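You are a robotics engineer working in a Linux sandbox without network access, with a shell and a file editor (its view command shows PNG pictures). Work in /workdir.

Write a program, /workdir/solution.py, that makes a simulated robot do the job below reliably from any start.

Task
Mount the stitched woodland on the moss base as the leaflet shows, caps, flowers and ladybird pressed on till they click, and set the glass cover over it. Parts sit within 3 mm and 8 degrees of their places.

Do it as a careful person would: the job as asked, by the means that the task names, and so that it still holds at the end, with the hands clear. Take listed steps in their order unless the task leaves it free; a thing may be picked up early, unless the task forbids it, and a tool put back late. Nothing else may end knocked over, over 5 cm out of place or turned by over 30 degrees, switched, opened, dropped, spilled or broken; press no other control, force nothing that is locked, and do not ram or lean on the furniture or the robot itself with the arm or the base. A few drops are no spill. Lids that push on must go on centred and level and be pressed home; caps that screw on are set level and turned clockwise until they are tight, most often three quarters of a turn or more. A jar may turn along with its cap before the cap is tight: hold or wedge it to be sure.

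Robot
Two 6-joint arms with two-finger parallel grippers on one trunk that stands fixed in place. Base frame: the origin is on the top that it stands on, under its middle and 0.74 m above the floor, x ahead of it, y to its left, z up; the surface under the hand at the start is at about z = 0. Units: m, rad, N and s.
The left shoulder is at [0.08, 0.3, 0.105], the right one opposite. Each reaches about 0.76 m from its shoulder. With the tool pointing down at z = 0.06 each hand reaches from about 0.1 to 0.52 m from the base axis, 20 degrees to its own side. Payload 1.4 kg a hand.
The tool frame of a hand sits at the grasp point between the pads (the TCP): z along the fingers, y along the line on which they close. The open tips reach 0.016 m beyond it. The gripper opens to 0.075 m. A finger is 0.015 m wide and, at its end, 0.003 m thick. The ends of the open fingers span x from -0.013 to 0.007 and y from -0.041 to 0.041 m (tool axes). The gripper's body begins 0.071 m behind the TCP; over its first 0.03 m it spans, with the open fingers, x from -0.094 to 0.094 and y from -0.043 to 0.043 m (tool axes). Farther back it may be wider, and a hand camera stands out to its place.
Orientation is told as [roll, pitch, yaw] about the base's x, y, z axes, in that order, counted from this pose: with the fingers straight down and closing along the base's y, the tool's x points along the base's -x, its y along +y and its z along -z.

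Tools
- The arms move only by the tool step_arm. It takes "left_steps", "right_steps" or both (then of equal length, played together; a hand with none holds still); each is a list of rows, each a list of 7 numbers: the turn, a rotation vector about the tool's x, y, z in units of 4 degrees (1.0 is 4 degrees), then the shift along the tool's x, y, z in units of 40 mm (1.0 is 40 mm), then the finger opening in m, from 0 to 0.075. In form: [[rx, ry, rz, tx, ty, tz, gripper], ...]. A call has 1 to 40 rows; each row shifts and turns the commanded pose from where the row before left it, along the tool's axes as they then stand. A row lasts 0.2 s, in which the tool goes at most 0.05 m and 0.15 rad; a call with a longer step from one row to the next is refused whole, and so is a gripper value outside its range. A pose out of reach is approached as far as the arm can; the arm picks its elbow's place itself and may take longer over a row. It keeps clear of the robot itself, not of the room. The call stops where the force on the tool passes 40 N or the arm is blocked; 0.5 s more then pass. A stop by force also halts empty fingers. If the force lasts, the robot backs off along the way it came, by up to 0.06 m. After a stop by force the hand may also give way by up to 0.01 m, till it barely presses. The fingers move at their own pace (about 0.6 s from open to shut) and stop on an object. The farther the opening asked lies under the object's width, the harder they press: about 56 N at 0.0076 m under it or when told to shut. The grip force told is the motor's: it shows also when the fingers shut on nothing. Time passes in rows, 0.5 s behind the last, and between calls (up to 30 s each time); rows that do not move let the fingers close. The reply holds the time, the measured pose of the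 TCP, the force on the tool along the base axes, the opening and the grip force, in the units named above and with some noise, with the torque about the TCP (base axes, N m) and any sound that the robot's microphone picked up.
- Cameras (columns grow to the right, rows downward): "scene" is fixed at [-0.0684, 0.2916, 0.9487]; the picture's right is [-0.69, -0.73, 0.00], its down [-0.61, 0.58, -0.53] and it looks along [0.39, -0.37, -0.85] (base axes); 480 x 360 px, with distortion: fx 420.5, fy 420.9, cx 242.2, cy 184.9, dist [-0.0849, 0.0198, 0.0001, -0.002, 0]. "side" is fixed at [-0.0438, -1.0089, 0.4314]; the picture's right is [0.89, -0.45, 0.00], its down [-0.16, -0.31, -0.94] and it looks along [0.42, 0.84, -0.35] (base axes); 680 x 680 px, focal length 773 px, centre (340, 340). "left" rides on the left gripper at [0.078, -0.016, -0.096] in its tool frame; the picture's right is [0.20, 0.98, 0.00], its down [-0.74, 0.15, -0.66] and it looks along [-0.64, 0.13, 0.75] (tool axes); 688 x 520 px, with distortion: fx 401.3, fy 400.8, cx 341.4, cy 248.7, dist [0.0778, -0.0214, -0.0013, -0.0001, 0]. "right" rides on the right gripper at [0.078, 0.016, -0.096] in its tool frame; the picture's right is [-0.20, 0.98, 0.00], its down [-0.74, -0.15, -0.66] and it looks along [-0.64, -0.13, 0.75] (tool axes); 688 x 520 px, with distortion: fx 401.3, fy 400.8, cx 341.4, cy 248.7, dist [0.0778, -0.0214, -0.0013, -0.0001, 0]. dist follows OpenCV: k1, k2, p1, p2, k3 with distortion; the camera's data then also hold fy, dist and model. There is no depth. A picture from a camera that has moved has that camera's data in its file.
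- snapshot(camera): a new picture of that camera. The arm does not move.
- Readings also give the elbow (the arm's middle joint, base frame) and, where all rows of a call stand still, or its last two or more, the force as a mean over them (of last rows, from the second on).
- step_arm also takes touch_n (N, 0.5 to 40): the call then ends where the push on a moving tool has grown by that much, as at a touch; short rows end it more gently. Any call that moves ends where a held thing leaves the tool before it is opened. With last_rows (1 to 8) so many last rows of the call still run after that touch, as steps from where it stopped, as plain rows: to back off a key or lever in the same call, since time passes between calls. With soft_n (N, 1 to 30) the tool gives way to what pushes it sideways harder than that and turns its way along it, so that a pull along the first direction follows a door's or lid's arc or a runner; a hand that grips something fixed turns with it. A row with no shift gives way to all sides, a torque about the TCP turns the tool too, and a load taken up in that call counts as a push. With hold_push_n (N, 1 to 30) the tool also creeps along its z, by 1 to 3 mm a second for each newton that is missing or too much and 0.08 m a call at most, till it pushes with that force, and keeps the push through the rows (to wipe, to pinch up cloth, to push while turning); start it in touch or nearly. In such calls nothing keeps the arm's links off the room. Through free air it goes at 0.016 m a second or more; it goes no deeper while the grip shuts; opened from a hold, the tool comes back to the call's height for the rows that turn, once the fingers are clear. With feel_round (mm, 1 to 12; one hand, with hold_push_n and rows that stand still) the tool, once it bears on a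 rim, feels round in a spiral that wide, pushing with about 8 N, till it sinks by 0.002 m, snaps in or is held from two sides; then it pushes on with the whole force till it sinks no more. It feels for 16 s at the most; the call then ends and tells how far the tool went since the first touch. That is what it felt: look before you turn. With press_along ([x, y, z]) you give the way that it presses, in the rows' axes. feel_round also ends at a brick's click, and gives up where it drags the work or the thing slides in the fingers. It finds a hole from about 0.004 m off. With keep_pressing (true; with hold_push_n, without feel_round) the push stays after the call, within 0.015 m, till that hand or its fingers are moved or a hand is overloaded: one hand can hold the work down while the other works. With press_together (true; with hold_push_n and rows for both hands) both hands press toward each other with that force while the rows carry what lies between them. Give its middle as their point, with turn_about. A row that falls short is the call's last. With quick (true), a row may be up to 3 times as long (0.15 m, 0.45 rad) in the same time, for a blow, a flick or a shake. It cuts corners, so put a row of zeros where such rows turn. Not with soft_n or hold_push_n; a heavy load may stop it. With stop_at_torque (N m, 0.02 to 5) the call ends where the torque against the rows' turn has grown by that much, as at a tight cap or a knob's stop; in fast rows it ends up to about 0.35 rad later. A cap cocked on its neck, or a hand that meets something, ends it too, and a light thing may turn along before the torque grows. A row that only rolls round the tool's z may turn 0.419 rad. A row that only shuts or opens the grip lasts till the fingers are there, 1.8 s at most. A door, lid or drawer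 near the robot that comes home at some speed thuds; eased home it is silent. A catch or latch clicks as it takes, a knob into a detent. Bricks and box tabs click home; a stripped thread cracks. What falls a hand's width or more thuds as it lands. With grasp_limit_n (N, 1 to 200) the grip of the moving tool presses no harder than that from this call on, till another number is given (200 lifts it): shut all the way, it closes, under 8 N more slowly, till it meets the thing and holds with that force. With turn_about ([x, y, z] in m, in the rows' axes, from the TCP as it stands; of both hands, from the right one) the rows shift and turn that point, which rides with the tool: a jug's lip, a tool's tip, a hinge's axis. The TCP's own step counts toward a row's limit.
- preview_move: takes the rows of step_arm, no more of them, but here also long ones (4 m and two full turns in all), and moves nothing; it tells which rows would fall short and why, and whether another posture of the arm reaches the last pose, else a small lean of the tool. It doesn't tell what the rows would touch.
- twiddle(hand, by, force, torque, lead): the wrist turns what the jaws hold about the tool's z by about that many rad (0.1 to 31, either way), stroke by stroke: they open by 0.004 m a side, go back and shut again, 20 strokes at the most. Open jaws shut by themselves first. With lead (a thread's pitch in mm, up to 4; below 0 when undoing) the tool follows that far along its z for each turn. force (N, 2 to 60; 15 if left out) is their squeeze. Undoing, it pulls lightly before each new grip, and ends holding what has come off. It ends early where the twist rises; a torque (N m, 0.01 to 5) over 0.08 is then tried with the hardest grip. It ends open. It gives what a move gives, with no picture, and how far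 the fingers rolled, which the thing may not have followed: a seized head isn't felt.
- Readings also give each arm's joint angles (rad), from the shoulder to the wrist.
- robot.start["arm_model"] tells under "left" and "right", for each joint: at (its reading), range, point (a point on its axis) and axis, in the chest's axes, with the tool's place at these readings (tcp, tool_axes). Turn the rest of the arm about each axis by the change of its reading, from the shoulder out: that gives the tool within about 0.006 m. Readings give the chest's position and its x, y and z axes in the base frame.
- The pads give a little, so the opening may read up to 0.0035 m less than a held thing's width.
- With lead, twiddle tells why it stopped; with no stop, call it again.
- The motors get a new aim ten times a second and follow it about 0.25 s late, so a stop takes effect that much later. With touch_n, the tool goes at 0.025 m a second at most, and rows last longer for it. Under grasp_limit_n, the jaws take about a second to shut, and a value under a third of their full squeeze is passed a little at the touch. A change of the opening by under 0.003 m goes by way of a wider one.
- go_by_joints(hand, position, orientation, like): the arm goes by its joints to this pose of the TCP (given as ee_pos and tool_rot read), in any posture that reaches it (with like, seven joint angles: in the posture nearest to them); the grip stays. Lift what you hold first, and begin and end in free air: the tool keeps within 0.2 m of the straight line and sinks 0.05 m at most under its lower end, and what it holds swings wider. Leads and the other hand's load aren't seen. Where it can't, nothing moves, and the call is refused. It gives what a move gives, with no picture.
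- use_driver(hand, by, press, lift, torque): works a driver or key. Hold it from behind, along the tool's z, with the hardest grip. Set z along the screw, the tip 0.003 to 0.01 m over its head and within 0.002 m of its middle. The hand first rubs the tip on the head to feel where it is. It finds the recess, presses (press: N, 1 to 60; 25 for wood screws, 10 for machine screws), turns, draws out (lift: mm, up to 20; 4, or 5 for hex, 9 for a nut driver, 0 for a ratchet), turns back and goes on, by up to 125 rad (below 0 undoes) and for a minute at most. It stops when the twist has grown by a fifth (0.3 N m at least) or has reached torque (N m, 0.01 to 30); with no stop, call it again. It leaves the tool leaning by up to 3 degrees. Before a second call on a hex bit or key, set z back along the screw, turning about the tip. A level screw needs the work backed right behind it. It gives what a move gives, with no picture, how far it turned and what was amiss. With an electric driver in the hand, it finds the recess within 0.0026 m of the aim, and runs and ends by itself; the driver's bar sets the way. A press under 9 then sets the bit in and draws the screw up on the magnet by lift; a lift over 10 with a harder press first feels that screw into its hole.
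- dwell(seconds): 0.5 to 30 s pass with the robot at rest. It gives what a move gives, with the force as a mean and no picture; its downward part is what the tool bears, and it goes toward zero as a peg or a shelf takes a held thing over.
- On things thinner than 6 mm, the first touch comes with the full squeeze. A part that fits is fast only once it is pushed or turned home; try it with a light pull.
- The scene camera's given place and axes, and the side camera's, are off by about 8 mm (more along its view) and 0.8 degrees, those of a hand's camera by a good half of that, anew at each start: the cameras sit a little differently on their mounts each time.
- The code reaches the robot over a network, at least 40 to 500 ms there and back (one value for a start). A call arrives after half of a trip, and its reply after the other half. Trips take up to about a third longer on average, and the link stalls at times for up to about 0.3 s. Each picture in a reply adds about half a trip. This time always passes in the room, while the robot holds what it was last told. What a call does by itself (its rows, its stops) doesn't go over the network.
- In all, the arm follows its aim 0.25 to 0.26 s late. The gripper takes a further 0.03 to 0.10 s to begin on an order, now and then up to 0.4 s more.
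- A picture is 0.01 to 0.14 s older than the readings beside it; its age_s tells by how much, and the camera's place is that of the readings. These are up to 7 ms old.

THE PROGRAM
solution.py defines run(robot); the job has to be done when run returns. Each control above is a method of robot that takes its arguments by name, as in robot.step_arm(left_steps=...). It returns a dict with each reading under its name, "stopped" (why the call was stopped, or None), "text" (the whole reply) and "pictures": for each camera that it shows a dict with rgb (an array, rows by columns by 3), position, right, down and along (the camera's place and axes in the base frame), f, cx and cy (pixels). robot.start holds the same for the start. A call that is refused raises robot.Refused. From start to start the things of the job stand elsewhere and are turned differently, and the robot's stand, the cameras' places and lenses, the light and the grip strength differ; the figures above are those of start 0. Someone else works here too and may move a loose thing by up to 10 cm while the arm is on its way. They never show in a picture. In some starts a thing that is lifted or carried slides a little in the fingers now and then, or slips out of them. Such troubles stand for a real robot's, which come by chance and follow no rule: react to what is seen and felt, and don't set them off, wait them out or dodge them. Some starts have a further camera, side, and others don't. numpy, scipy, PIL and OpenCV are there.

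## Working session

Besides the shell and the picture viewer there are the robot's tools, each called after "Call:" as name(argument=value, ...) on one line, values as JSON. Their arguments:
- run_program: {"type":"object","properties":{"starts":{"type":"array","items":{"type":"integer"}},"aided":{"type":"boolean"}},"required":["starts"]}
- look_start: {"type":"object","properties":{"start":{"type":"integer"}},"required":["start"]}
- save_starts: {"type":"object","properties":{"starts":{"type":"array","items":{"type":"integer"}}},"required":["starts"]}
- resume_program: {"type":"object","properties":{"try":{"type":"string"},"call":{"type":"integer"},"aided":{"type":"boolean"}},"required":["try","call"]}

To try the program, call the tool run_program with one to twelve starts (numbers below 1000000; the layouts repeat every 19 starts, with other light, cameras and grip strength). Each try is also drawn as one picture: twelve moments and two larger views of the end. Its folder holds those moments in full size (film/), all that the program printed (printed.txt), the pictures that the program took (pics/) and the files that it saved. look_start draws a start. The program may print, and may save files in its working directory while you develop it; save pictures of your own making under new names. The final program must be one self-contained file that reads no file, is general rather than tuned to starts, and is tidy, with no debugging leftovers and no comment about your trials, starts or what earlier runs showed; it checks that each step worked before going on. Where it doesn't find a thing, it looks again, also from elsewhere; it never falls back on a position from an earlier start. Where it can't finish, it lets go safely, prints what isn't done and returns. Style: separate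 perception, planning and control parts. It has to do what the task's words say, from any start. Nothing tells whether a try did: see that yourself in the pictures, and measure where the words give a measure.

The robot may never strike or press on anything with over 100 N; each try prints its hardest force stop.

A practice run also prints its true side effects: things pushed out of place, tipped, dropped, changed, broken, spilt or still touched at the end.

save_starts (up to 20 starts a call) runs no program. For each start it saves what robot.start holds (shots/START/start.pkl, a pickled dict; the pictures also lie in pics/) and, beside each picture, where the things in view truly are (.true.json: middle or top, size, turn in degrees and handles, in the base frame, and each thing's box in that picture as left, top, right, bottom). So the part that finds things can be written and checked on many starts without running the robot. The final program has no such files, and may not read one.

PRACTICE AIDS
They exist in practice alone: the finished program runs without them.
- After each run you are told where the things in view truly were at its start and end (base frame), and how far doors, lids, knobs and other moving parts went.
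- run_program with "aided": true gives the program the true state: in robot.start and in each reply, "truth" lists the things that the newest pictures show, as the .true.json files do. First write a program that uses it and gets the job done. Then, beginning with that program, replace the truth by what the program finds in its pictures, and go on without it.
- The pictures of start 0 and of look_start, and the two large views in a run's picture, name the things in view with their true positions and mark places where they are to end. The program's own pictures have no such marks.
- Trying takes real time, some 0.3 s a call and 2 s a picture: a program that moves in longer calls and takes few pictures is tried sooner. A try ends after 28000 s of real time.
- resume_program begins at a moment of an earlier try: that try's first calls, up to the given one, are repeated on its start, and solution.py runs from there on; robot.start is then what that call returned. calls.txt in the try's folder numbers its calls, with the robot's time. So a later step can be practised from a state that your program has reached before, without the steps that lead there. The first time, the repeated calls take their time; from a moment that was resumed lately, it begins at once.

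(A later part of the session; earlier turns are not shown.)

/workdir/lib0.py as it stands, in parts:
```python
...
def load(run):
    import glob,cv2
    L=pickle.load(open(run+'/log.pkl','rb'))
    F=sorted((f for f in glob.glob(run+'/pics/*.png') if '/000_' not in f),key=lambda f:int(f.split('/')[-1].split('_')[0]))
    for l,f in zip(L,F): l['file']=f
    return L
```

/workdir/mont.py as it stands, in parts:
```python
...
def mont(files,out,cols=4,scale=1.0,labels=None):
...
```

```bash
cd /workdir && cat lib0.py vis0.py cal3.py mont.py truth.py
```

```text
import numpy as np, pickle
from scipy.spatial.transform import Rotation as Rot
np.set_printoptions(precision=4,suppress=True,linewidth=200)
R0=np.diag([-1.,1,-1])
def rv(v): return Rot.from_rotvec(v).as_matrix()
def rlog(R): return Rot.from_matrix(R).as_rotvec()
def Rx(a): c,s=np.cos(a),np.sin(a);return np.array([[1,0,0],[0,c,-s],[0,s,c]])
def Ry(a): c,s=np.cos(a),np.sin(a);return np.array([[c,0,s],[0,1,0],[-s,0,c]])
def Rz(a): c,s=np.cos(a),np.sin(a);return np.array([[c,-s,0],[s,c,0],[0,0,1]])
def rpy2R(r): return Rot.from_euler('xyz',r).as_matrix()@R0
def R2rpy(R): return Rot.from_matrix(R@R0).as_euler('xyz')
SG={'left':1,'right':-1}
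RT=np.array([[0,0,1.],[0,1,0],[-1,0,0]])
L1=.264;L2=np.hypot(.245,.06);A2=np.arctan2(.06,.245);L3=.074;TO=np.array([.044,0,.1664])
def q_int(h,j): s=SG[h];return np.array([-s*j[0],j[1],j[3],j[4],s*(j[5]-np.pi/2),-s*j[6]])
def q_ext(h,q): s=SG[h];return [float(x) for x in (-s*q[0],q[1],0,q[2],q[3],s*q[4]+np.pi/2,-s*q[5])]
LO=np.array([-2.58,-1.535,.035,-1.535,-1.535,-2.059]);HI=np.array([2.58,2.059,3.054,1.535,1.535,2.059])
def fk(h,q,full=False):
    R=Rz(q[0]);p0=np.array([.06,.3*SG[h],.105]);p1=p0+R@[.02,0,0]
    R=R@Ry(q[1]);p2=p1+R@[0,0,L1]
    R=R@Ry(q[2]-np.pi/2);p3=p2+R@[.245,0,.06]
    R=R@Ry(q[3]);p4=p3+R@[L3,0,0]
    R=R@Rz(q[4])@Rx(q[5])@RT
    p=p4+R@TO
    return (p,R,[p0,p1,p2,p3,p4]) if full else (p,R)
def ik(h,p,R):
    W=p-R@TO-[.06,.3*SG[h],.105]
    a=np.arctan2(W[1],W[0]);M=Rz(-a)@R@RT.T
    z=M[:,0];b=np.arcsin(np.clip(z[1],-1,1));t=np.arctan2(-z[2],z[0])
    N=(Ry(t)@Rz(b)).T@M;r=np.arctan2(N[2,1],N[1,1])
    x=np.hypot(W[0],W[1])-.02-L3*np.cos(t);y=W[2]+L3*np.sin(t)
    d=np.hypot(x,y);c=(d*d-L1*L1-L2*L2)/(2*L1*L2)
    if abs(c)>=1: return None
    g=np.arccos(c);s=np.arctan2(x,y)-np.arctan2(L2*np.sin(g),L1+L2*np.cos(g))
    e=g+A2
    return np.array([a,s,e,t-s-e+np.pi/2,b,r])
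def ok(q,m=0.02): return q is not None and (q>LO+m).all() and (q<HI-m).all()
def camT(h):
    s=SG[h]
    return np.array([.0783,-.01625*s,-.09625]),rv([-.5993,-.4881,1.3047] if s>0 else [-.515,-.6328,1.6903])
def rows_to(p0,R0_,p1,R1,g,step=.03,turn=.12):
    n=int(max(1,np.ceil(max(np.linalg.norm(p1-p0)/step,np.linalg.norm(rlog(R0_.T@R1))/turn))))
    w=rlog(R0_.T@R1)/n;rows=[];R=R0_
    for i in range(n):
        rows.append([*(w/np.radians(4)),*(R.T@(p1-p0)/n/.04),g]);R=R@rv(w)
    return [[float(x) for x in r] for r in rows]
def pose(r,h): return np.array(r[h+'_ee_pos']),rpy2R(r[h+'_tool_rot'])
def look_pose(h,cam,target,prefer=None):
    """tool pose placing the hand camera at cam, looking at target; best roll"""
    c,Rc=camT(h);cam=np.array(cam,float);d=np.array(target)-cam;d/=np.linalg.norm(d)
    u=np.cross(d,[0.3,0.2,1.]);u/=np.linalg.norm(u);v=np.cross(d,u);best=None
    for a in np.radians(np.arange(0,360,5)):
        x=np.cos(a)*u+np.sin(a)*v
        R=np.c_[x,np.cross(d,x),d]@Rc.T;p=cam-R@c;q=ik(h,p,R)
        if not ok(q,.06): continue
        s=abs(q[5])+abs(q[4])
        if best is None or s<best[0]: best=(s,p,R,q)
    return best and best[1:]
def body_spheres(h,q):
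    p,R,P=fk(h,q,True);s=SG[h]
    T=np.array([[0,.04,.008,.012],[0,-.04,.008,.012],[0,0,.008,.012],[-.01,.035,-.03,.025],[-.01,-.035,-.03,.025],[-.07,.025,-.08,.035],[-.07,-.025,-.08,.035],[-.015,.025,-.08,.035],[-.015,-.025,-.08,.035],[.08,-.016*s,-.098,.022],[.04,-.01*s,-.11,.015],[-.044,0,-.13,.04],[-.044,0,-.166,.07]])
    S=[np.r_[p+R@t[:3],t[3]] for t in T]
    for a,b in ((1,2),(2,3),(3,4)):
        for u in np.linspace(0,1,6): S.append(np.r_[P[a]*(1-u)+P[b]*u,.05])
    return np.array(S)
def clear0(h,q,cover,other,zmin=.11):
    S=body_spheres(h,q);c=S[:,:3];r=S[:,3]
    d=[np.min((c[:13,2]-r[:13])-zmin),np.min(.52+.55*c[:,2]-c[:,0]-r),
       np.min(np.hypot(np.maximum(np.hypot(c[:,0]-cover[0],c[:,1]-cover[1])-.095,0),np.maximum(c[:,2]-.17,0))-r)-.01,
       np.min(np.hypot(c[:,0]+.3*np.maximum(c[:,2]-.08,0),c[:,1])-.05-r)]
    d.append(np.min(np.linalg.norm(c[:,None]-other[None,:,:3],axis=2)-r[:,None]-other[None,:,3])-.02)
    return min(d)
class Arm0:
    def __init__(s,robot,cover):
        s.robot=robot;s.cover=cover;s.q={h:ik(h,*pose(robot.start,h)) for h in SG};s.g={h:.075 for h in SG};s.rng=np.random.default_rng(0);s.log=[]
    def path_ok(s,h,a,b,zmin):
        o='left' if h=='right' else 'right';O=body_spheres(o,s.q[o]);c0=min(0,clear0(h,a,s.cover,O,zmin)-.002)
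        return all(clear0(h,a+(b-a)*u,s.cover,O,zmin)>=c0*(u<.99) for u in np.linspace(1,0,15))
    def jgo(s,h,q):
        p,R=fk(h,q);s.r=s.robot.go_by_joints(hand=h,position=list(map(float,p)),orientation=list(map(float,R2rpy(R))),like=q_ext(h,q));s.prev=s.q[h];s.q[h]=q
    def go(s,h,q,zmin=.11):
        q=np.array(q,float)
        try:
            if s.path_ok(h,s.q[h],q,zmin): s.jgo(h,q);return True
            for k in range(40):
                m=(s.q[h]+q)/2+s.rng.normal(0,.3,6)-[0,.2,.2,0,0,0]
                if ok(m) and s.path_ok(h,s.q[h],m,zmin) and s.path_ok(h,m,q,zmin): s.jgo(h,m);s.jgo(h,q);return True
        except s.robot.Refused as e: print('refused',e)
        return False
    def grip(s,h,g):
        s.g[h]=g;s.r=s.robot.step_arm(**{h+'_steps':[[0,0,0,0,0,0,g]]})
    def snap(s,h,tag='',wait=.8):
        if wait: s.r=s.robot.dwell(seconds=wait)
        r=s.robot.snapshot(camera=h);pic=r['pictures'][h]
        s.log.append(dict(h=h,tag=tag,r={k:v for k,v in s.r.items() if k not in('pictures','text')},cam={k:v for k,v in pic.items() if k!='rgb'},qc={k:v.copy() for k,v in s.q.items()},truth=r.get('truth')))
        return pic
    def save(s): pickle.dump(s.log,open('log.pkl','wb'))
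def load(run):
    import glob,cv2
    L=pickle.load(open(run+'/log.pkl','rb'))
    F=sorted((f for f in glob.glob(run+'/pics/*.png') if '/000_' not in f),key=lambda f:int(f.split('/')[-1].split('_')[0]))
    for l,f in zip(L,F): l['file']=f
    return L
from lib0 import *
import cv2
from scipy import ndimage as ndi
class Cam:
    def __init__(s,d,p=None,R=None):
        s.d=d;s.K=np.array([[d['f'],0,d['cx']],[0,d.get('fy',d['f']),d['cy']],[0,0,1]]);s.dist=np.array(d.get('dist',np.zeros(5)),float)
        s.p=np.array(d['position']) if p is None else p
        if R is None:
            U,_,V=np.linalg.svd(np.array([d['right'],d['down'],d['along']]).T);R=U@V
        s.R=R
    def proj(s,X):
        v=(np.asarray(X)-s.p)@s.R;z=np.maximum(v[...,2],1e-3);x=v[...,0]/z;y=v[...,1]/z
        k1,k2,p1,p2,k3=s.dist;r2=np.minimum(x*x+y*y,2.);f=1+k1*r2+k2*r2*r2
        return np.stack([s.K[0,0]*(x*f+2*p1*x*y+p2*(r2+2*x*x))+s.K[0,2],s.K[1,1]*(y*f+p1*(r2+2*y*y)+2*p2*x*y)+s.K[1,2]],-1)
    def ray(s,uv):
        uv=np.asarray(uv,float);n=cv2.undistortPoints(uv.reshape(-1,1,2),s.K,s.dist).reshape(-1,2)
        return (np.c_[n,np.ones(len(n))]@s.R.T).reshape(uv.shape[:-1]+(3,))
    def onz(s,uv,z):
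        d=s.ray(uv);return s.p+d*((z-s.p[2])/d[...,2])[...,None]
    def warp(s,im,X):
        uv=s.proj(X).astype(np.float32);return cv2.remap(im,uv[...,0],uv[...,1],cv2.INTER_LINEAR)
def grid(c,u,v,hu,hv,res):
    a=np.arange(-round(hu/res),round(hu/res)+1)*res;b=np.arange(-round(hv/res),round(hv/res)+1)*res
    return np.array(c)+a[None,:,None]*np.array(u)+b[:,None,None]*np.array(v)
def rim_blobs(im,cam,b):
    f=cv2.GaussianBlur(im.astype(np.float32),(0,0),.7)+4;bl,g,r=cv2.split(f)
    P=cam.warp(f,grid([b[0],b[1],.034],[1,0,0],[0,1,0],.05,.05,.002)).reshape(-1,3);med=np.median(P[P[:,1]>30],0)
    green=((abs(np.log(r/g)-np.log(med[2]/med[1]))<.1)&(abs(np.log(bl/g)-np.log(med[0]/med[1]))<.35)).astype(np.uint8)
    n,lab,st,_=cv2.connectedComponentsWithStats(cv2.morphologyEx(green,cv2.MORPH_OPEN,np.ones((3,3))))
    k=1+np.argmax(st[1:,4]);m=ndi.binary_fill_holes(lab==k)
    s=(r-med[2])/med[1]+(bl-med[0])/med[1]*.5
    rim=(s>.3)&m
    fill=ndi.binary_fill_holes(cv2.dilate(rim.astype(np.uint8),np.ones((3,3))))
    n,lab,st,ce=cv2.connectedComponentsWithStats(fill.astype(np.uint8))
    return np.array([ce[i] for i in range(1,n) if st[i,4]>50 and (g[lab==i]<.5*med[1]).mean()>.08]),s
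SOCK=np.array([[-.053,.005],[-.056,-.047],[-.002,.034],[-.023,-.023],[.0195,-.018],[.0625,.003],[.047,-.0515],[-.050,.0505],[.044,.0505],[-.008,-.062]])
SOCK=np.array([[-0.0502, 0.00797], [-0.05606, -0.04156], [0.00044, 0.03256], [-0.02329, -0.02024], [0.01748, -0.01857], [0.05931, -0.00107], [0.04143, -0.05178], [-0.04478, 0.05146], [0.04482, 0.04528], [-0.0107, -0.05857]])
def rim_template(slot,res,half=.012):
    a=np.arange(-round(half/res),round(half/res)+1)*res;x,y=np.meshgrid(a,a)
    if slot:
        hx,hy=.0083,.0044
        d=np.minimum(np.hypot(np.maximum(abs(x)-hx,0),abs(y)-hy),np.hypot(x+hx,np.maximum(abs(y)-hy,0)))
    else: d=np.hypot(x,y)-.0055
    return np.exp(-.5*(d/max(.0007,res))**2).astype(np.float32)
def peak(m):
    _,v,_,(i,j)=cv2.minMaxLoc(m)
    if not(0<i<m.shape[1]-1 and 0<j<m.shape[0]-1): return -1,np.array([i,j],float)
    f=lambda a,b,c:.5*(a-c)/min(a-2*b+c,-1e-9)
    return v,np.array([i+f(*m[j,i-1:i+2]),j+f(*m[j-1:j+2,i])])
def sockets(im,cam,b,yaw,S=SOCK):
    from scipy.optimize import least_squares
    f=im[...,2].astype(np.float32)+im[...,0];c=np.array([b[0],b[1],.034]);best=(-1,)
    T=np.zeros((161,161),np.float32)
    for k,s in enumerate(S):
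        i,j=np.round(s/.001).astype(int)+80;T[j-12:j+13,i-12:i+13]+=rim_template(k>6,.001)
    for a in yaw+np.radians(np.arange(-9,10,1.5)):
      for sc in (.92,.96,1,1.04,1.08):
        R=Rz(a)*sc;P=cam.warp(f,grid(c,R[:,0],R[:,1],.14,.14,.001));M=cv2.medianBlur((P/2).astype(np.uint8),11)*np.float32(2)
        v,u=peak(cv2.matchTemplate(np.clip((P-M)/(M+20),0,.5),T-T.mean(),cv2.TM_CCORR))
        if v>best[0]: best=(v,R,c+R[:,:2]@((u-60)*.001))
    _,R,c2=best;X=c+S@Rz(yaw)[:,:2].T;uv=cam.proj(c2+S@R[:,:2].T);good=np.ones(10,bool)
    for it in range(4):
        mk=lambda x:Cam(cam.d,cam.p+x[:3],rv(x[3:])@cam.R)
        sol=least_squares(lambda x:np.r_[(mk(x).proj(X)-uv)[good].ravel(),x[:3]/.1,x[3:]/.5],np.zeros(6),loss='soft_l1',f_scale=.5);c1=mk(sol.x)
        if it==3: break
        R=Rz(yaw);sr=.005 if it==0 else .002
        for k in range(10):
            P=c1.warp(f,grid(X[k],R[:,0],R[:,1],.012+sr,.012+sr,.00025));m=np.median(P)
            v,u=peak(cv2.matchTemplate(np.maximum(P-m,0),rim_template(k>6,.00025),cv2.TM_CCOEFF_NORMED))
            good[k]=v>.72 and P.min()>0;uv[k]=c1.proj(X[k]+R[:,:2]@(u*.00025-sr))
    return c1,uv,good,(c1.proj(X)-uv)
from vis0 import *
from scipy.optimize import least_squares
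D=pickle.load(open('cal1.pkl','rb'))
D=[d for d in D if d['good'].sum()>=6]
for d in D:
    h=d['h'];c,Rc=camT(h);cam=Cam(d['cam']);R=cam.R@Rc.T;d['q']=q=ik(h,cam.p-R@c,R)
    d['lag']=d['qc'][h]-q
    p,R,P=fk(h,q,True);a=Rz(q[0]);ax=[np.array([0,0,1.]),a[:,1],a[:,1],a[:,1],(a@Ry(q[1]+q[2]+q[3]-np.pi/2))[:,2],R[:,2]]
    ms=[(1,1.4,(P[1]+P[2])/2),(2,1.0,(P[2]+P[3])/2),(3,.47,P[4]*.75+P[3]*.25+ax[4]*.05),(4,.4,P[4]),(5,.7,P[4]+R@[.01,0,.075])]
    d['tau']=np.array([sum(ax[j]@np.cross(x-P[min(j,4)],[0,0,-9.81*m]) for k,m,x in ms if k>=j) for j in range(6)])
def fit(E,S,terms,pr=False):
    sig=dict(off=[.05]*6,cam=[.006]*3+[.01]*3,sag=[.01,.01,.03,.03],gain=[.01]*6,back=[.005]*6,base=[.03]*3+[.03]*2,bt=[.03]*3,wr=[.05]*3,jr=[.05]*3,jt=[.02]*3,ro=[.05]*6,yaw=[.02],bz=[.02],link=[.003]*3,ax=[.005]*4,gb=[.005]*3,harm=[.01]*12,tool=[.004]*3+[.03]*3,f=[.02,5,5])
    sg=np.concatenate([sig[t] for t in terms]);ix=np.cumsum([0]+[len(sig[t]) for t in terms])
    def un(x): return {t:x[ix[i]:ix[i+1]] for i,t in enumerate(terms)}
    def camof(d,P):
        q=d['q']+P['off'];h=d['h']
        if 'sag' in P: q[1:5]+=P['sag']*d['tau'][1:5]
        if 'gain' in P: q+=P['gain']*(d['q']-[0,.4,1.3,1.2,0,0])
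        if 'harm' in P: q+=P['harm'][:6]*np.sin(2*d['q'])+P['harm'][6:]*np.cos(2*d['q'])
        if 'back' in P: q+=P['back']*np.sign(d['qc'][h]-d['prev'])
        if 'gb' in P: q[3:]+=P['gb']*np.tanh(d['tau'][3:]/.03)
        p,R=fk(h,q);c,Rc=camT(h)
        if 'link' in P:
            Q=fk(h,q,True)[2]
            for j in range(3): p=p+P['link'][j]*(Q[j+2]-Q[j+1])/np.linalg.norm(Q[j+2]-Q[j+1])
        if 'wr' in P: R=rv(P['wr'])@R
        if 'jr' in P: R=rv(Rz(q[0])@P['jr'])@R
        if 'jt' in P: p=p+Rz(q[0])@P['jt']
        if 'ro' in P: R=fk(h,q+P['ro'])[1]
        if 'bt' in P: p=p+P['bt']
        if 'tool' in P: p=p+R@P['tool'][:3];R=R@rv(P['tool'][3:])
        p=p+R@(c+P['cam'][:3]);R=R@rv(P['cam'][3:])@Rc
        if 'base' in P: B=rv([*P['base'][3:],0]);o=np.array([.06,.3*SG[h],0]);p=o+B@(p-o)+P['base'][:3];R=B@R
        cam=Cam(d['cam'],p,R)
        if 'f' in P: cam.K[0,0]*=1+P['f'][0];cam.K[1,1]*=1+P['f'][0];cam.K[:2,2]+=P['f'][1:]
        return cam
    def res(x):
        P=un(x*sg);return np.concatenate([(camof(d,P).proj(np.r_[d['b'][:2],.034]+S@Rz(d['yaw'])[:,:2].T)-d['uv'])[d['good']].ravel() for d in E]+[x*.5])
    sol=least_squares(res,np.zeros(len(sg)),method='lm');r=sol.fun[:-len(sg)];P=un(sol.x*sg)
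    return np.sqrt((r**2).mean()),P,[camof(d,P) for d in E]
D=[d for d in D if not d["file"].endswith("start2/pics/112_right.png")]
G={(s,h):[d for d in D if d['s']==s and d['h']==h] for s in (2,4,17) for h in SG}
if __name__=='__main__':
  for terms in (['off','cam'],['off','cam','tool'],['off','cam','sag'],['off','cam','gain'],['off','cam','back'],['off','cam','base'],['off','cam','sag','base','back'],['off','cam','sag','base','back','gain','tool','gb','f']):
    out=[fit(E,SOCK,terms) for E in G.values()]
    print(terms,np.array([o[0] for o in out]).round(2))
  for t in terms: print(t);print((np.array([o[1][t] for o in out])*1000).round(1))
import sys,cv2,numpy as np
def mont(files,out,cols=4,scale=1.0,labels=None):
    ims=[cv2.imread(f) if isinstance(f,str) else f for f in files]
    ims=[cv2.resize(i,None,fx=scale,fy=scale,interpolation=cv2.INTER_AREA if scale<1 else cv2.INTER_CUBIC) for i in ims]
    h=max(i.shape[0] for i in ims);w=max(i.shape[1] for i in ims)
    rows=(len(ims)+cols-1)//cols
    M=np.zeros((rows*h,cols*w,3),np.uint8)
    for k,i in enumerate(ims):
        i=i.copy()
        l=labels[k] if labels else (files[k][-28:] if isinstance(files[k],str) else str(k))
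        cv2.putText(i,l,(3,12),0,0.4,(0,0,0),3);cv2.putText(i,l,(3,12),0,0.4,(0,255,255),1)
        M[k//cols*h:k//cols*h+i.shape[0],k%cols*w:k%cols*w+i.shape[1]]=i
    cv2.imwrite(out,M)
if __name__=='__main__':
    mont(sys.argv[4:],sys.argv[1],int(sys.argv[2]),float(sys.argv[3]))
import json,glob,sys
def things(i):
    T={}
    for f in glob.glob(f'shots/{i}/pics/*.true.json'):
        for t in json.load(open(f))['things']:
            T[(t['name'],tuple(t['centre']))]=t
    return list(T.values())
if __name__=='__main__':
    from collections import defaultdict
    D=defaultdict(list)
    for i in range(19):
        for t in things(i): D[(t['name'],tuple(t['size']))].append((i,t))
    for k in sorted(D):
        print(k)
        print('   ',' '.join(f"{i}:({t['centre'][0]*1000:.0f},{t['centre'][1]*1000:.0f},{t['foot_top_z'][0]*1000:.0f}|{t['yaw']:.0f}{'' if t['tilt']==0 else ',T%d'%t['tilt']})" for i,t in D[k]))
    print({k for v in D.values() for i,t in v for k in t})
```

View /workdir/start0/pics/000_scene.png

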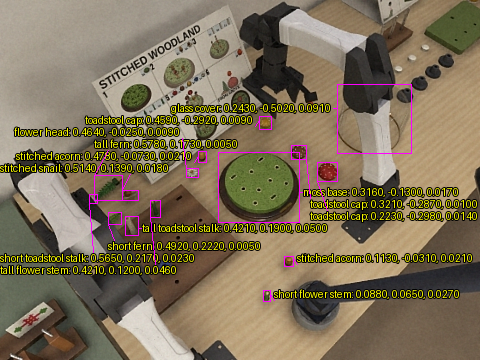

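```bash
cd /workdir && python3 truth.py && ls v runs/005_start4/pics runs/003_start0/pics | head -150
```

```text
('flower head', (0.03, 0.03, 0.017))
    0:(464,-25,0|169) 1:(297,520,18|150) 2:(178,308,0|29) 3:(392,197,18|-139) 4:(106,43,-3|-8,T15) 5:(224,518,0|-17) 5:(188,175,0|-56,T180) 6:(480,206,0|115) 7:(140,267,0|106) 8:(477,238,0|-84) 9:(469,35,0|80) 10:(147,-66,0|15) 11:(354,618,18|48) 12:(175,716,0|-111) 13:(239,640,18|-52) 14:(209,393,-4|-178,T27) 15:(413,583,18|156) 16:(152,9,0|45) 17:(488,385,0|143) 17:(383,351,18|-136) 18:(88,626,0|-117) 18:(414,651,18|121)
('glass cover', (0.19, 0.19, 0.181))
    0:(243,-502,0|56) 1:(187,-105,0|-106) 2:(248,-399,0|81) 3:(264,-378,0|-95) 4:(336,-442,0|87) 5:(389,-324,0|92) 6:(182,-515,0|-3) 7:(263,-444,0|88) 8:(256,-430,0|-95) 9:(226,-484,0|81) 10:(440,-483,0|0) 11:(443,-23,0|-164) 12:(450,-123,0|-104) 13:(202,-89,0|147) 14:(422,-390,0|28) 15:(405,-208,0|-5) 16:(136,-489,0|-110) 17:(260,-420,0|89) 18:(357,-124,0|166)
('medium toadstool stalk', (0.017, 0.017, 0.065))
    0:(525,321,0|141) 1:(105,687,0|99) 2:(132,60,0|98) 3:(187,225,0|-35) 4:(508,394,0|-56) 5:(402,471,0|92) 6:(140,137,0|28) 7:(263,93,0|-47) 8:(457,436,0|24) 9:(141,303,0|-2) 10:(316,326,0|94) 11:(512,604,0|52) 12:(125,647,0|-155) 13:(449,340,0|149) 14:(504,284,0|-84) 15:(540,452,0|-45) 16:(536,240,0|105) 18:(80,463,0|-166)
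('moss base', (0.212, 0.212, 0.034))
    0:(316,-130,0|-90) 1:(313,246,0|90) 2:(316,-30,0|-90) 3:(317,-8,0|-87) 4:(300,-20,0|-82) 5:(324,15,0|-93) 6:(316,-130,0|-90) 7:(301,-58,0|-84) 8:(339,-61,0|-89) 9:(292,-145,0|-96) 10:(330,-129,0|-87) 11:(281,363,0|15) 12:(334,266,0|170) 13:(316,270,0|-90) 14:(355,-38,0|-80) 15:(304,152,0|-89) 16:(313,-169,0|-84) 17:(306,-52,0|89) 18:(316,266,0|-82)
('short fern', (0.033, 0.012, 0.081))
    0:(492,222,-3|6,T93) 1:(475,250,-3|-162,T93) 2:(456,-73,-3|51,T93) 3:(463,99,-3|-2,T93) 4:(504,312,-3|86,T93) 5:(182,455,-3|-19,T93) 6:(292,349,-3|97,T93) 7:(191,248,-3|-36,T93) 8:(464,170,-3|14,T93) 9:(330,324,-3|-106,T93) 10:(559,132,-3|21,T93) 11:(457,399,-3|121,T93) 12:(551,531,-3|174,T93) 13:(505,639,-3|59,T93) 14:(601,345,-3|111,T93) 15:(587,588,-3|15,T93) 16:(92,-91,-3|-172,T93) 17:(144,182,-3|-54,T93) 18:(510,608,-3|137,T93)
('short flower stem', (0.014, 0.014, 0.053))
    0:(88,65,0|-18) 1:(442,378,0|-77) 2:(324,101,0|-58) 3:(510,472,0|-175) 4:(162,224,0|-6) 5:(579,335,0|-49) 6:(365,4,0|130) 7:(153,374,0|55) 8:(175,6,0|164) 9:(138,-167,0|74) 10:(129,256,0|49) 11:(162,631,0|140) 12:(155,539,0|-10) 13:(22,520,0|-42) 14:(486,140,0|139) 15:(158,310,0|-90) 16:(332,361,0|31) 17:(440,-25,0|21) 18:(162,477,0|-109)
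('short toadstool stalk', (0.017, 0.017, 0.045))
    0:(565,217,0|133) 1:(484,497,-5|89,T95) 2:(585,292,0|-87) 3:(129,172,0|-99) 4:(257,441,0|-68) 5:(519,428,0|4) 6:(120,-55,0|130) 7:(234,430,0|-50) 8:(505,288,0|-146) 9:(557,113,0|-77) 10:(153,117,0|151) 11:(482,536,0|-175) 12:(118,597,0|100) 13:(479,440,0|-126) 14:(173,304,0|118) 15:(161,214,0|60) 16:(455,273,6|38,T1) 17:(171,319,0|-178) 18:(479,241,0|34)
('stitched acorn', (0.02, 0.02, 0.042))
    0:(113,-31,0|73) 0:(478,-73,0|152) 1:(190,614,-4|-55,T90) 1:(128,561,0|148) 2:(472,96,0|-49) 2:(526,278,0|65) 3:(135,69,0|11) 3:(310,445,5|-114,T4) 4:(168,171,0|-113) 4:(251,290,6|-90) 5:(537,363,0|23) 5:(120,64,0|-57) 6:(272,5,0|35) 6:(520,315,0|171) 7:(93,31,0|144) 7:(145,345,-3|-126,T90) 8:(162,385,0|140) 8:(579,248,0|16) 9:(482,153,0|179) 9:(195,325,0|131) 10:(60,86,0|-13) 10:(112,97,0|168) 11:(448,330,0|-85) 11:(58,495,0|-127) 12:(278,721,-3|151,T90) 12:(603,678,0|8) 13:(61,502,0|-11) 13:(473,385,0|5) 14:(194,21,0|-124) 14:(140,54,0|24) 15:(136,129,0|-20) 15:(176,456,0|132) 16:(544,178,0|-115) 16:(357,-13,-7|-178,T98) 17:(428,426,0|1) 17:(126,53,0|-9) 18:(154,353,0|37)
('stitched snail', (0.04, 0.014, 0.036))
    0:(514,139,0|-112) 1:(170,505,0|-15) 2:(133,406,0|-48) 3:(164,332,0|-134) 4:(155,395,0|149) 5:(182,245,0|45) 6:(191,27,0|-93,T90) 7:(188,332,0|111,T90) 8:(397,440,0|-139) 9:(425,323,0|-157) 10:(154,302,0|179) 11:(79,751,0|56) 12:(556,611,0|-76) 13:(214,731,0|132) 14:(387,431,0|37) 15:(113,544,0|-108) 16:(190,182,0|-58,T90) 17:(626,288,0|160) 18:(313,736,0|155)
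('tall fern', (0.033, 0.012, 0.099))
    0:(578,173,-3|-175,T93) 1:(480,442,0|-123) 2:(581,201,-3|-52,T93) 3:(551,333,-3|-149,T93) 4:(129,88,-3|174,T93) 5:(497,261,-3|57,T93) 6:(403,372,-3|147,T93) 7:(569,261,-3|-14,T93) 8:(243,106,-3|93,T93) 9:(141,245,-3|-82,T93) 10:(508,250,-3|29,T93) 11:(611,740,-3|-33,T93) 12:(74,496,-3|123,T93) 13:(161,453,-3|-164,T93) 14:(83,156,-3|-61,T93) 15:(507,532,-3|-166,T93) 16:(346,319,-3|-113,T93) 17:(498,253,-3|-15,T93) 18:(82,566,-3|-36,T93)
('tall flower stem', (0.014, 0.014, 0.079))
    0:(421,120,6|-90) 1:(421,520,6|-90) 2:(421,220,6|-90) 3:(421,270,6|-90) 4:(421,220,6|-90) 5:(421,270,6|-90) 6:(421,120,6|-90) 7:(421,220,6|-90) 8:(412,225,6|-89) 9:(413,119,6|-87) 10:(421,120,6|-90) 11:(421,620,6|-90) 12:(421,520,6|-90) 13:(421,520,6|-90) 14:(421,220,6|-90) 15:(421,420,6|-90) 16:(421,120,6|-90) 17:(421,220,6|-90) 18:(421,520,6|-90)
('tall toadstool stalk', (0.017, 0.017, 0.087))
    0:(421,190,6|-90) 1:(421,590,6|-90) 2:(421,290,6|-90) 3:(421,340,6|-90) 4:(421,290,6|-90) 5:(421,340,6|-90) 6:(421,190,6|-90) 7:(421,290,6|-90) 8:(411,295,6|-89) 9:(409,189,6|-87) 10:(421,190,6|-90) 11:(421,690,6|-90) 12:(421,590,6|-90) 13:(421,590,6|-90) 14:(421,290,6|-90) 15:(421,490,6|-90) 16:(421,190,6|-90) 17:(421,290,6|-90) 18:(421,590,6|-90)
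('toadstool cap', (0.034, 0.034, 0.018))
    0:(459,-292,0|30) 1:(232,81,0|109) 2:(448,-256,0|90) 3:(439,-371,0|-177) 4:(468,-178,0|-78) 6:(459,-161,0|-4) 7:(159,-218,0|176) 8:(445,-362,0|-42) 9:(463,-375,0|-156) 10:(175,-393,0|-63) 11:(278,-27,0|99) 12:(429,102,0|119) 13:(502,-37,0|-74) 14:(175,-95,0|28) 15:(51,77,0|114) 16:(386,-347,0|-85) 17:(458,-221,0|-93) 18:(65,157,0|-147)
('toadstool cap', (0.042, 0.042, 0.02))
    0:(321,-287,0|-137) 1:(509,-16,0|-108) 2:(305,-241,0|118) 3:(339,-212,0|88) 4:(298,-202,0|-162) 5:(104,-2,0|174) 6:(339,-378,0|-78) 7:(447,-254,0|-91) 8:(430,-219,0|-77) 9:(379,-339,0|-87) 10:(156,-217,0|99) 11:(161,184,0|-16) 12:(310,72,0|-84) 13:(407,81,0|-84) 14:(218,-337,0|22) 15:(105,-110,0|-79) 16:(386,-450,0|139) 17:(425,-319,0|-63) 18:(86,66,0|-130)
('toadstool cap', (0.052, 0.052, 0.027))
    0:(223,-298,0|-45) 1:(146,159,0|-25) 2:(159,-190,0|24) 3:(111,-126,0|-136) 4:(90,-112,0|112) 5:(163,-164,0|23) 6:(151,-321,0|106) 7:(78,-150,0|97) 8:(235,-244,0|-111) 9:(250,-313,0|-62) 10:(255,-323,0|111) 11:(468,268,0|-13) 12:(229,85,0|158) 13:(116,109,0|-105) 14:(239,-220,0|82) 15:(235,-31,0|-124) 16:(150,-318,0|-1) 17:(263,-259,0|23) 18:(228,83,0|-158)
{'yaw', 'foot_top_z', 'size', 'name', 'box', 'centre', 'tilt'}
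runs/003_start0/pics:
000_left.json
000_left.png
000_right.json
000_right.png
000_scene.json
000_scene.png
000_side.json
000_side.png
004_right.json
004_right.png
009_right.json
009_right.png
013_right.json
013_right.png
018_right.json
018_right.png
023_right.json
023_right.png
027_right.json
027_right.png
032_right.json
032_right.png
036_right.json
036_right.png

runs/005_start4/pics:
000_left.json
000_left.png
000_right.json
000_right.png
000_scene.json
000_scene.png
000_side.json
000_side.png
011_right.json
011_right.png
018_right.json
018_right.png
024_right.json
024_right.png
030_right.json
030_right.png
037_right.json
037_right.png
043_left.json
043_left.png
047_left.json
047_left.png
052_left.json
052_left.png
055_left.json
055_left.png
059_left.json
059_left.png
063_left.json
063_left.png
066_left.json
066_left.png
071_left.json
071_left.png
075_left.json
075_left.png
079_left.json
079_left.png
082_left.json
082_left.png
086_left.json
086_left.png
090_left.json
090_left.png
094_left.json
094_left.png
098_left.json
098_left.png
102_left.json
102_left.png
105_left.json
105_left.png
109_left.json
109_left.png
112_left.json
112_left.png
116_left.json
116_left.png
119_left.json
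119_left.png
124_left.json
124_left.png
128_left.json
128_left.png
131_left.json
131_left.png
135_left.json
135_left.png
139_right.json
139_right.png
143_right.json
143_right.png
147_right.json
147_right.png
151_right.json
151_right.png
156_right.json
156_right.png
160_right.json
160_right.png
163_right.json
163_right.png
167_left.json
167_left.png
172_left.json
172_left.png
176_left.json
176_left.png
180_left.json
180_left.png
185_left.json
185_left.png

v:
a.png
```

```bash
cd /workdir && python3 -c "
from lib0 import *
from mont import mont
L=load('runs/006_start7')
F=[l['file'] for l in L if l['tag']=='survey' and l['h']=='left']
mont(F,'v/a.png',4,.7)
"
```

```text
(no output)
```

View /workdir/v/a.png

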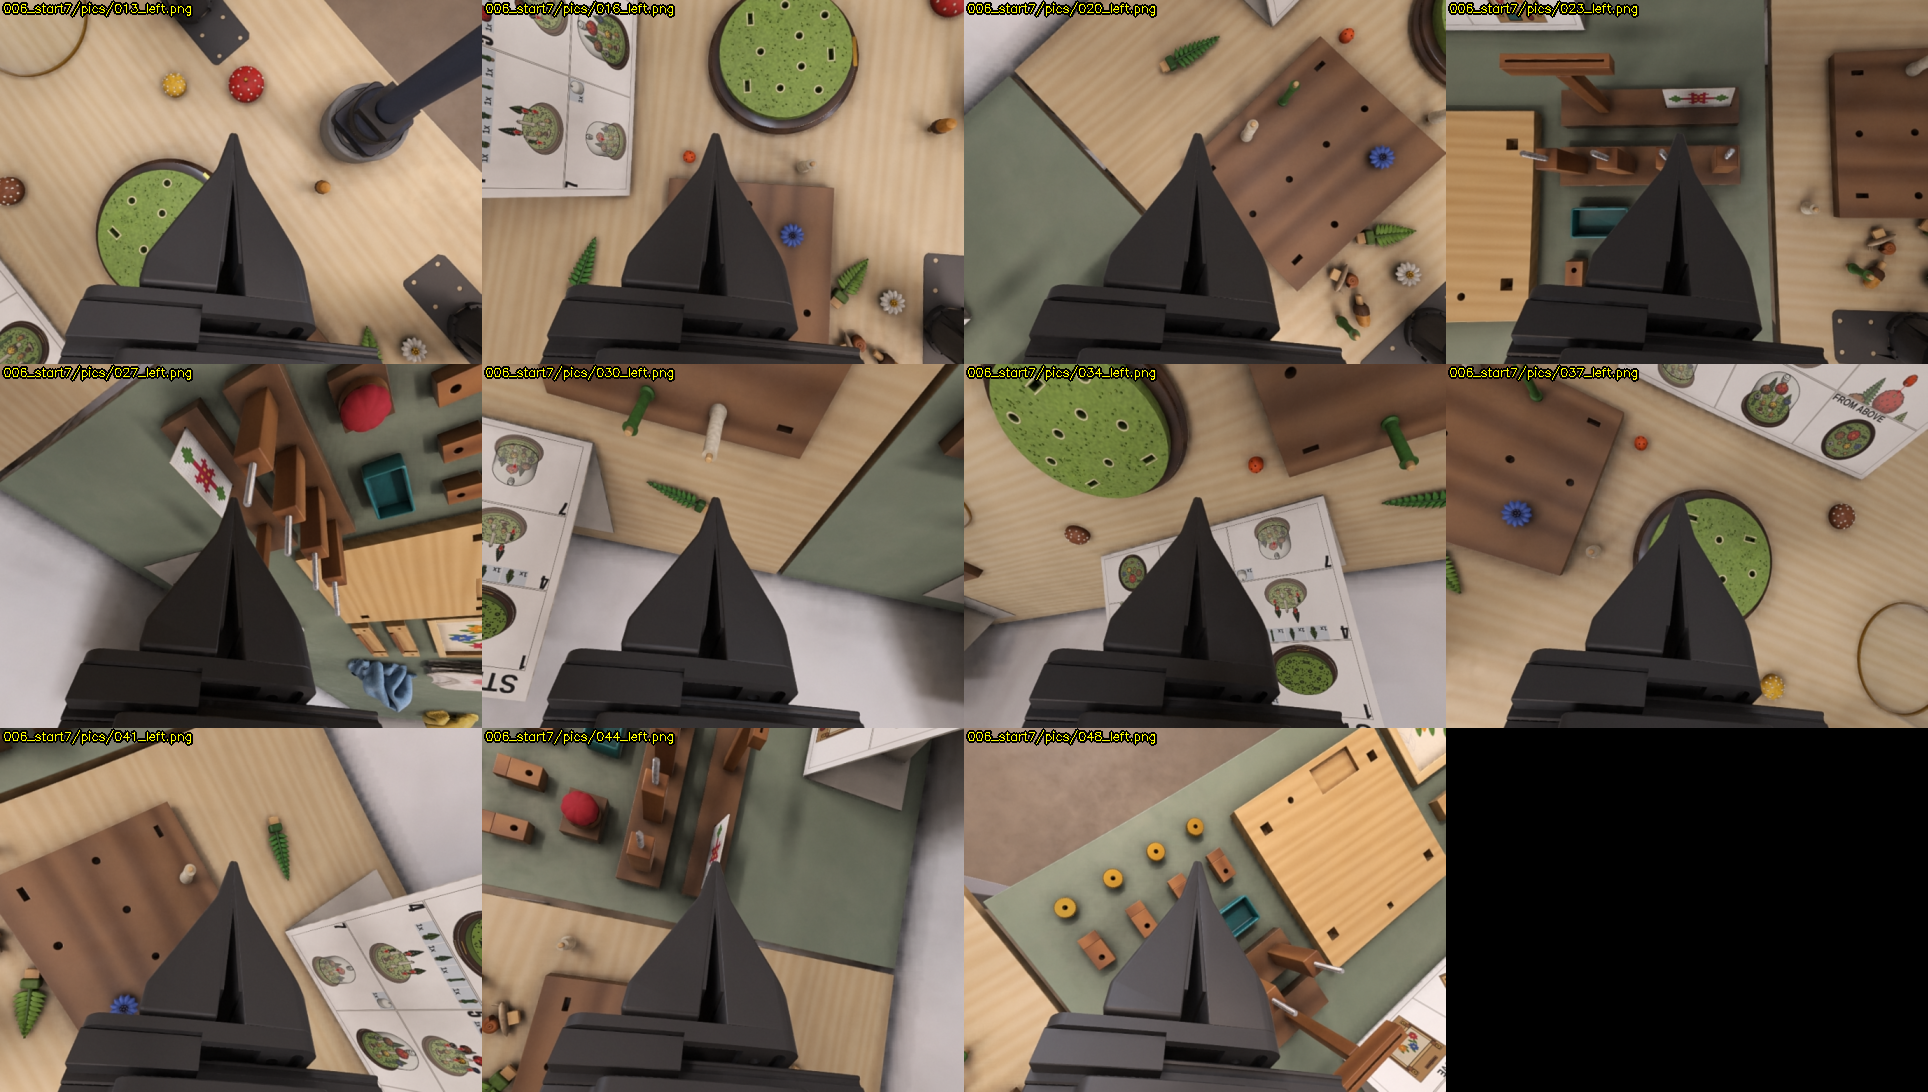

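```bash
cd /workdir && python3 -c "
from lib0 import *
from mont import mont
L=load('runs/005_start4')
print([(i,l['tag']) for i,l in enumerate(L)])
F=[l['file'] for l in L]
mont(F[:5],'v/a.png',3,.9)
import cv2
mont([cv2.imread(f)[60:330,200:500] for f in F[5:]],'v/b.png',7,.9,[l['file'][-14:]+l['tag'] for l in L[5:]])
"
```

```text
[(0, 'gripper'), (1, 'gripper'), (2, 'gripper'), (3, 'gripper'), (4, 'gripper'), (5, 'stitched snail'), (6, 'stitched snail'), (7, 'stitched acorn'), (8, 'stitched acorn'), (9, 'stitched acorn'), (10, 'stitched acorn'), (11, 'stitched acorn'), (12, 'stitched acorn'), (13, 'tall fern'), (14, 'tall fern'), (15, 'tall fern'), (16, 'short fern'), (17, 'short toadstool stalk'), (18, 'short toadstool stalk'), (19, 'short toadstool stalk'), (20, 'medium toadstool stalk'), (21, 'medium toadstool stalk'), (22, 'medium toadstool stalk'), (23, 'tall toadstool stalk'), (24, 'tall toadstool stalk'), (25, 'tall toadstool stalk'), (26, 'short flower stem'), (27, 'tall flower stem'), (28, 'tall flower stem'), (29, 'tall flower stem'), (30, 'toadstool cap'), (31, 'toadstool cap'), (32, 'toadstool cap'), (33, 'toadstool cap'), (34, 'toadstool cap'), (35, 'toadstool cap'), (36, 'toadstool cap'), (37, 'flower head'), (38, 'flower head'), (39, 'x'), (40, 'x'), (41, 'x')]
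```

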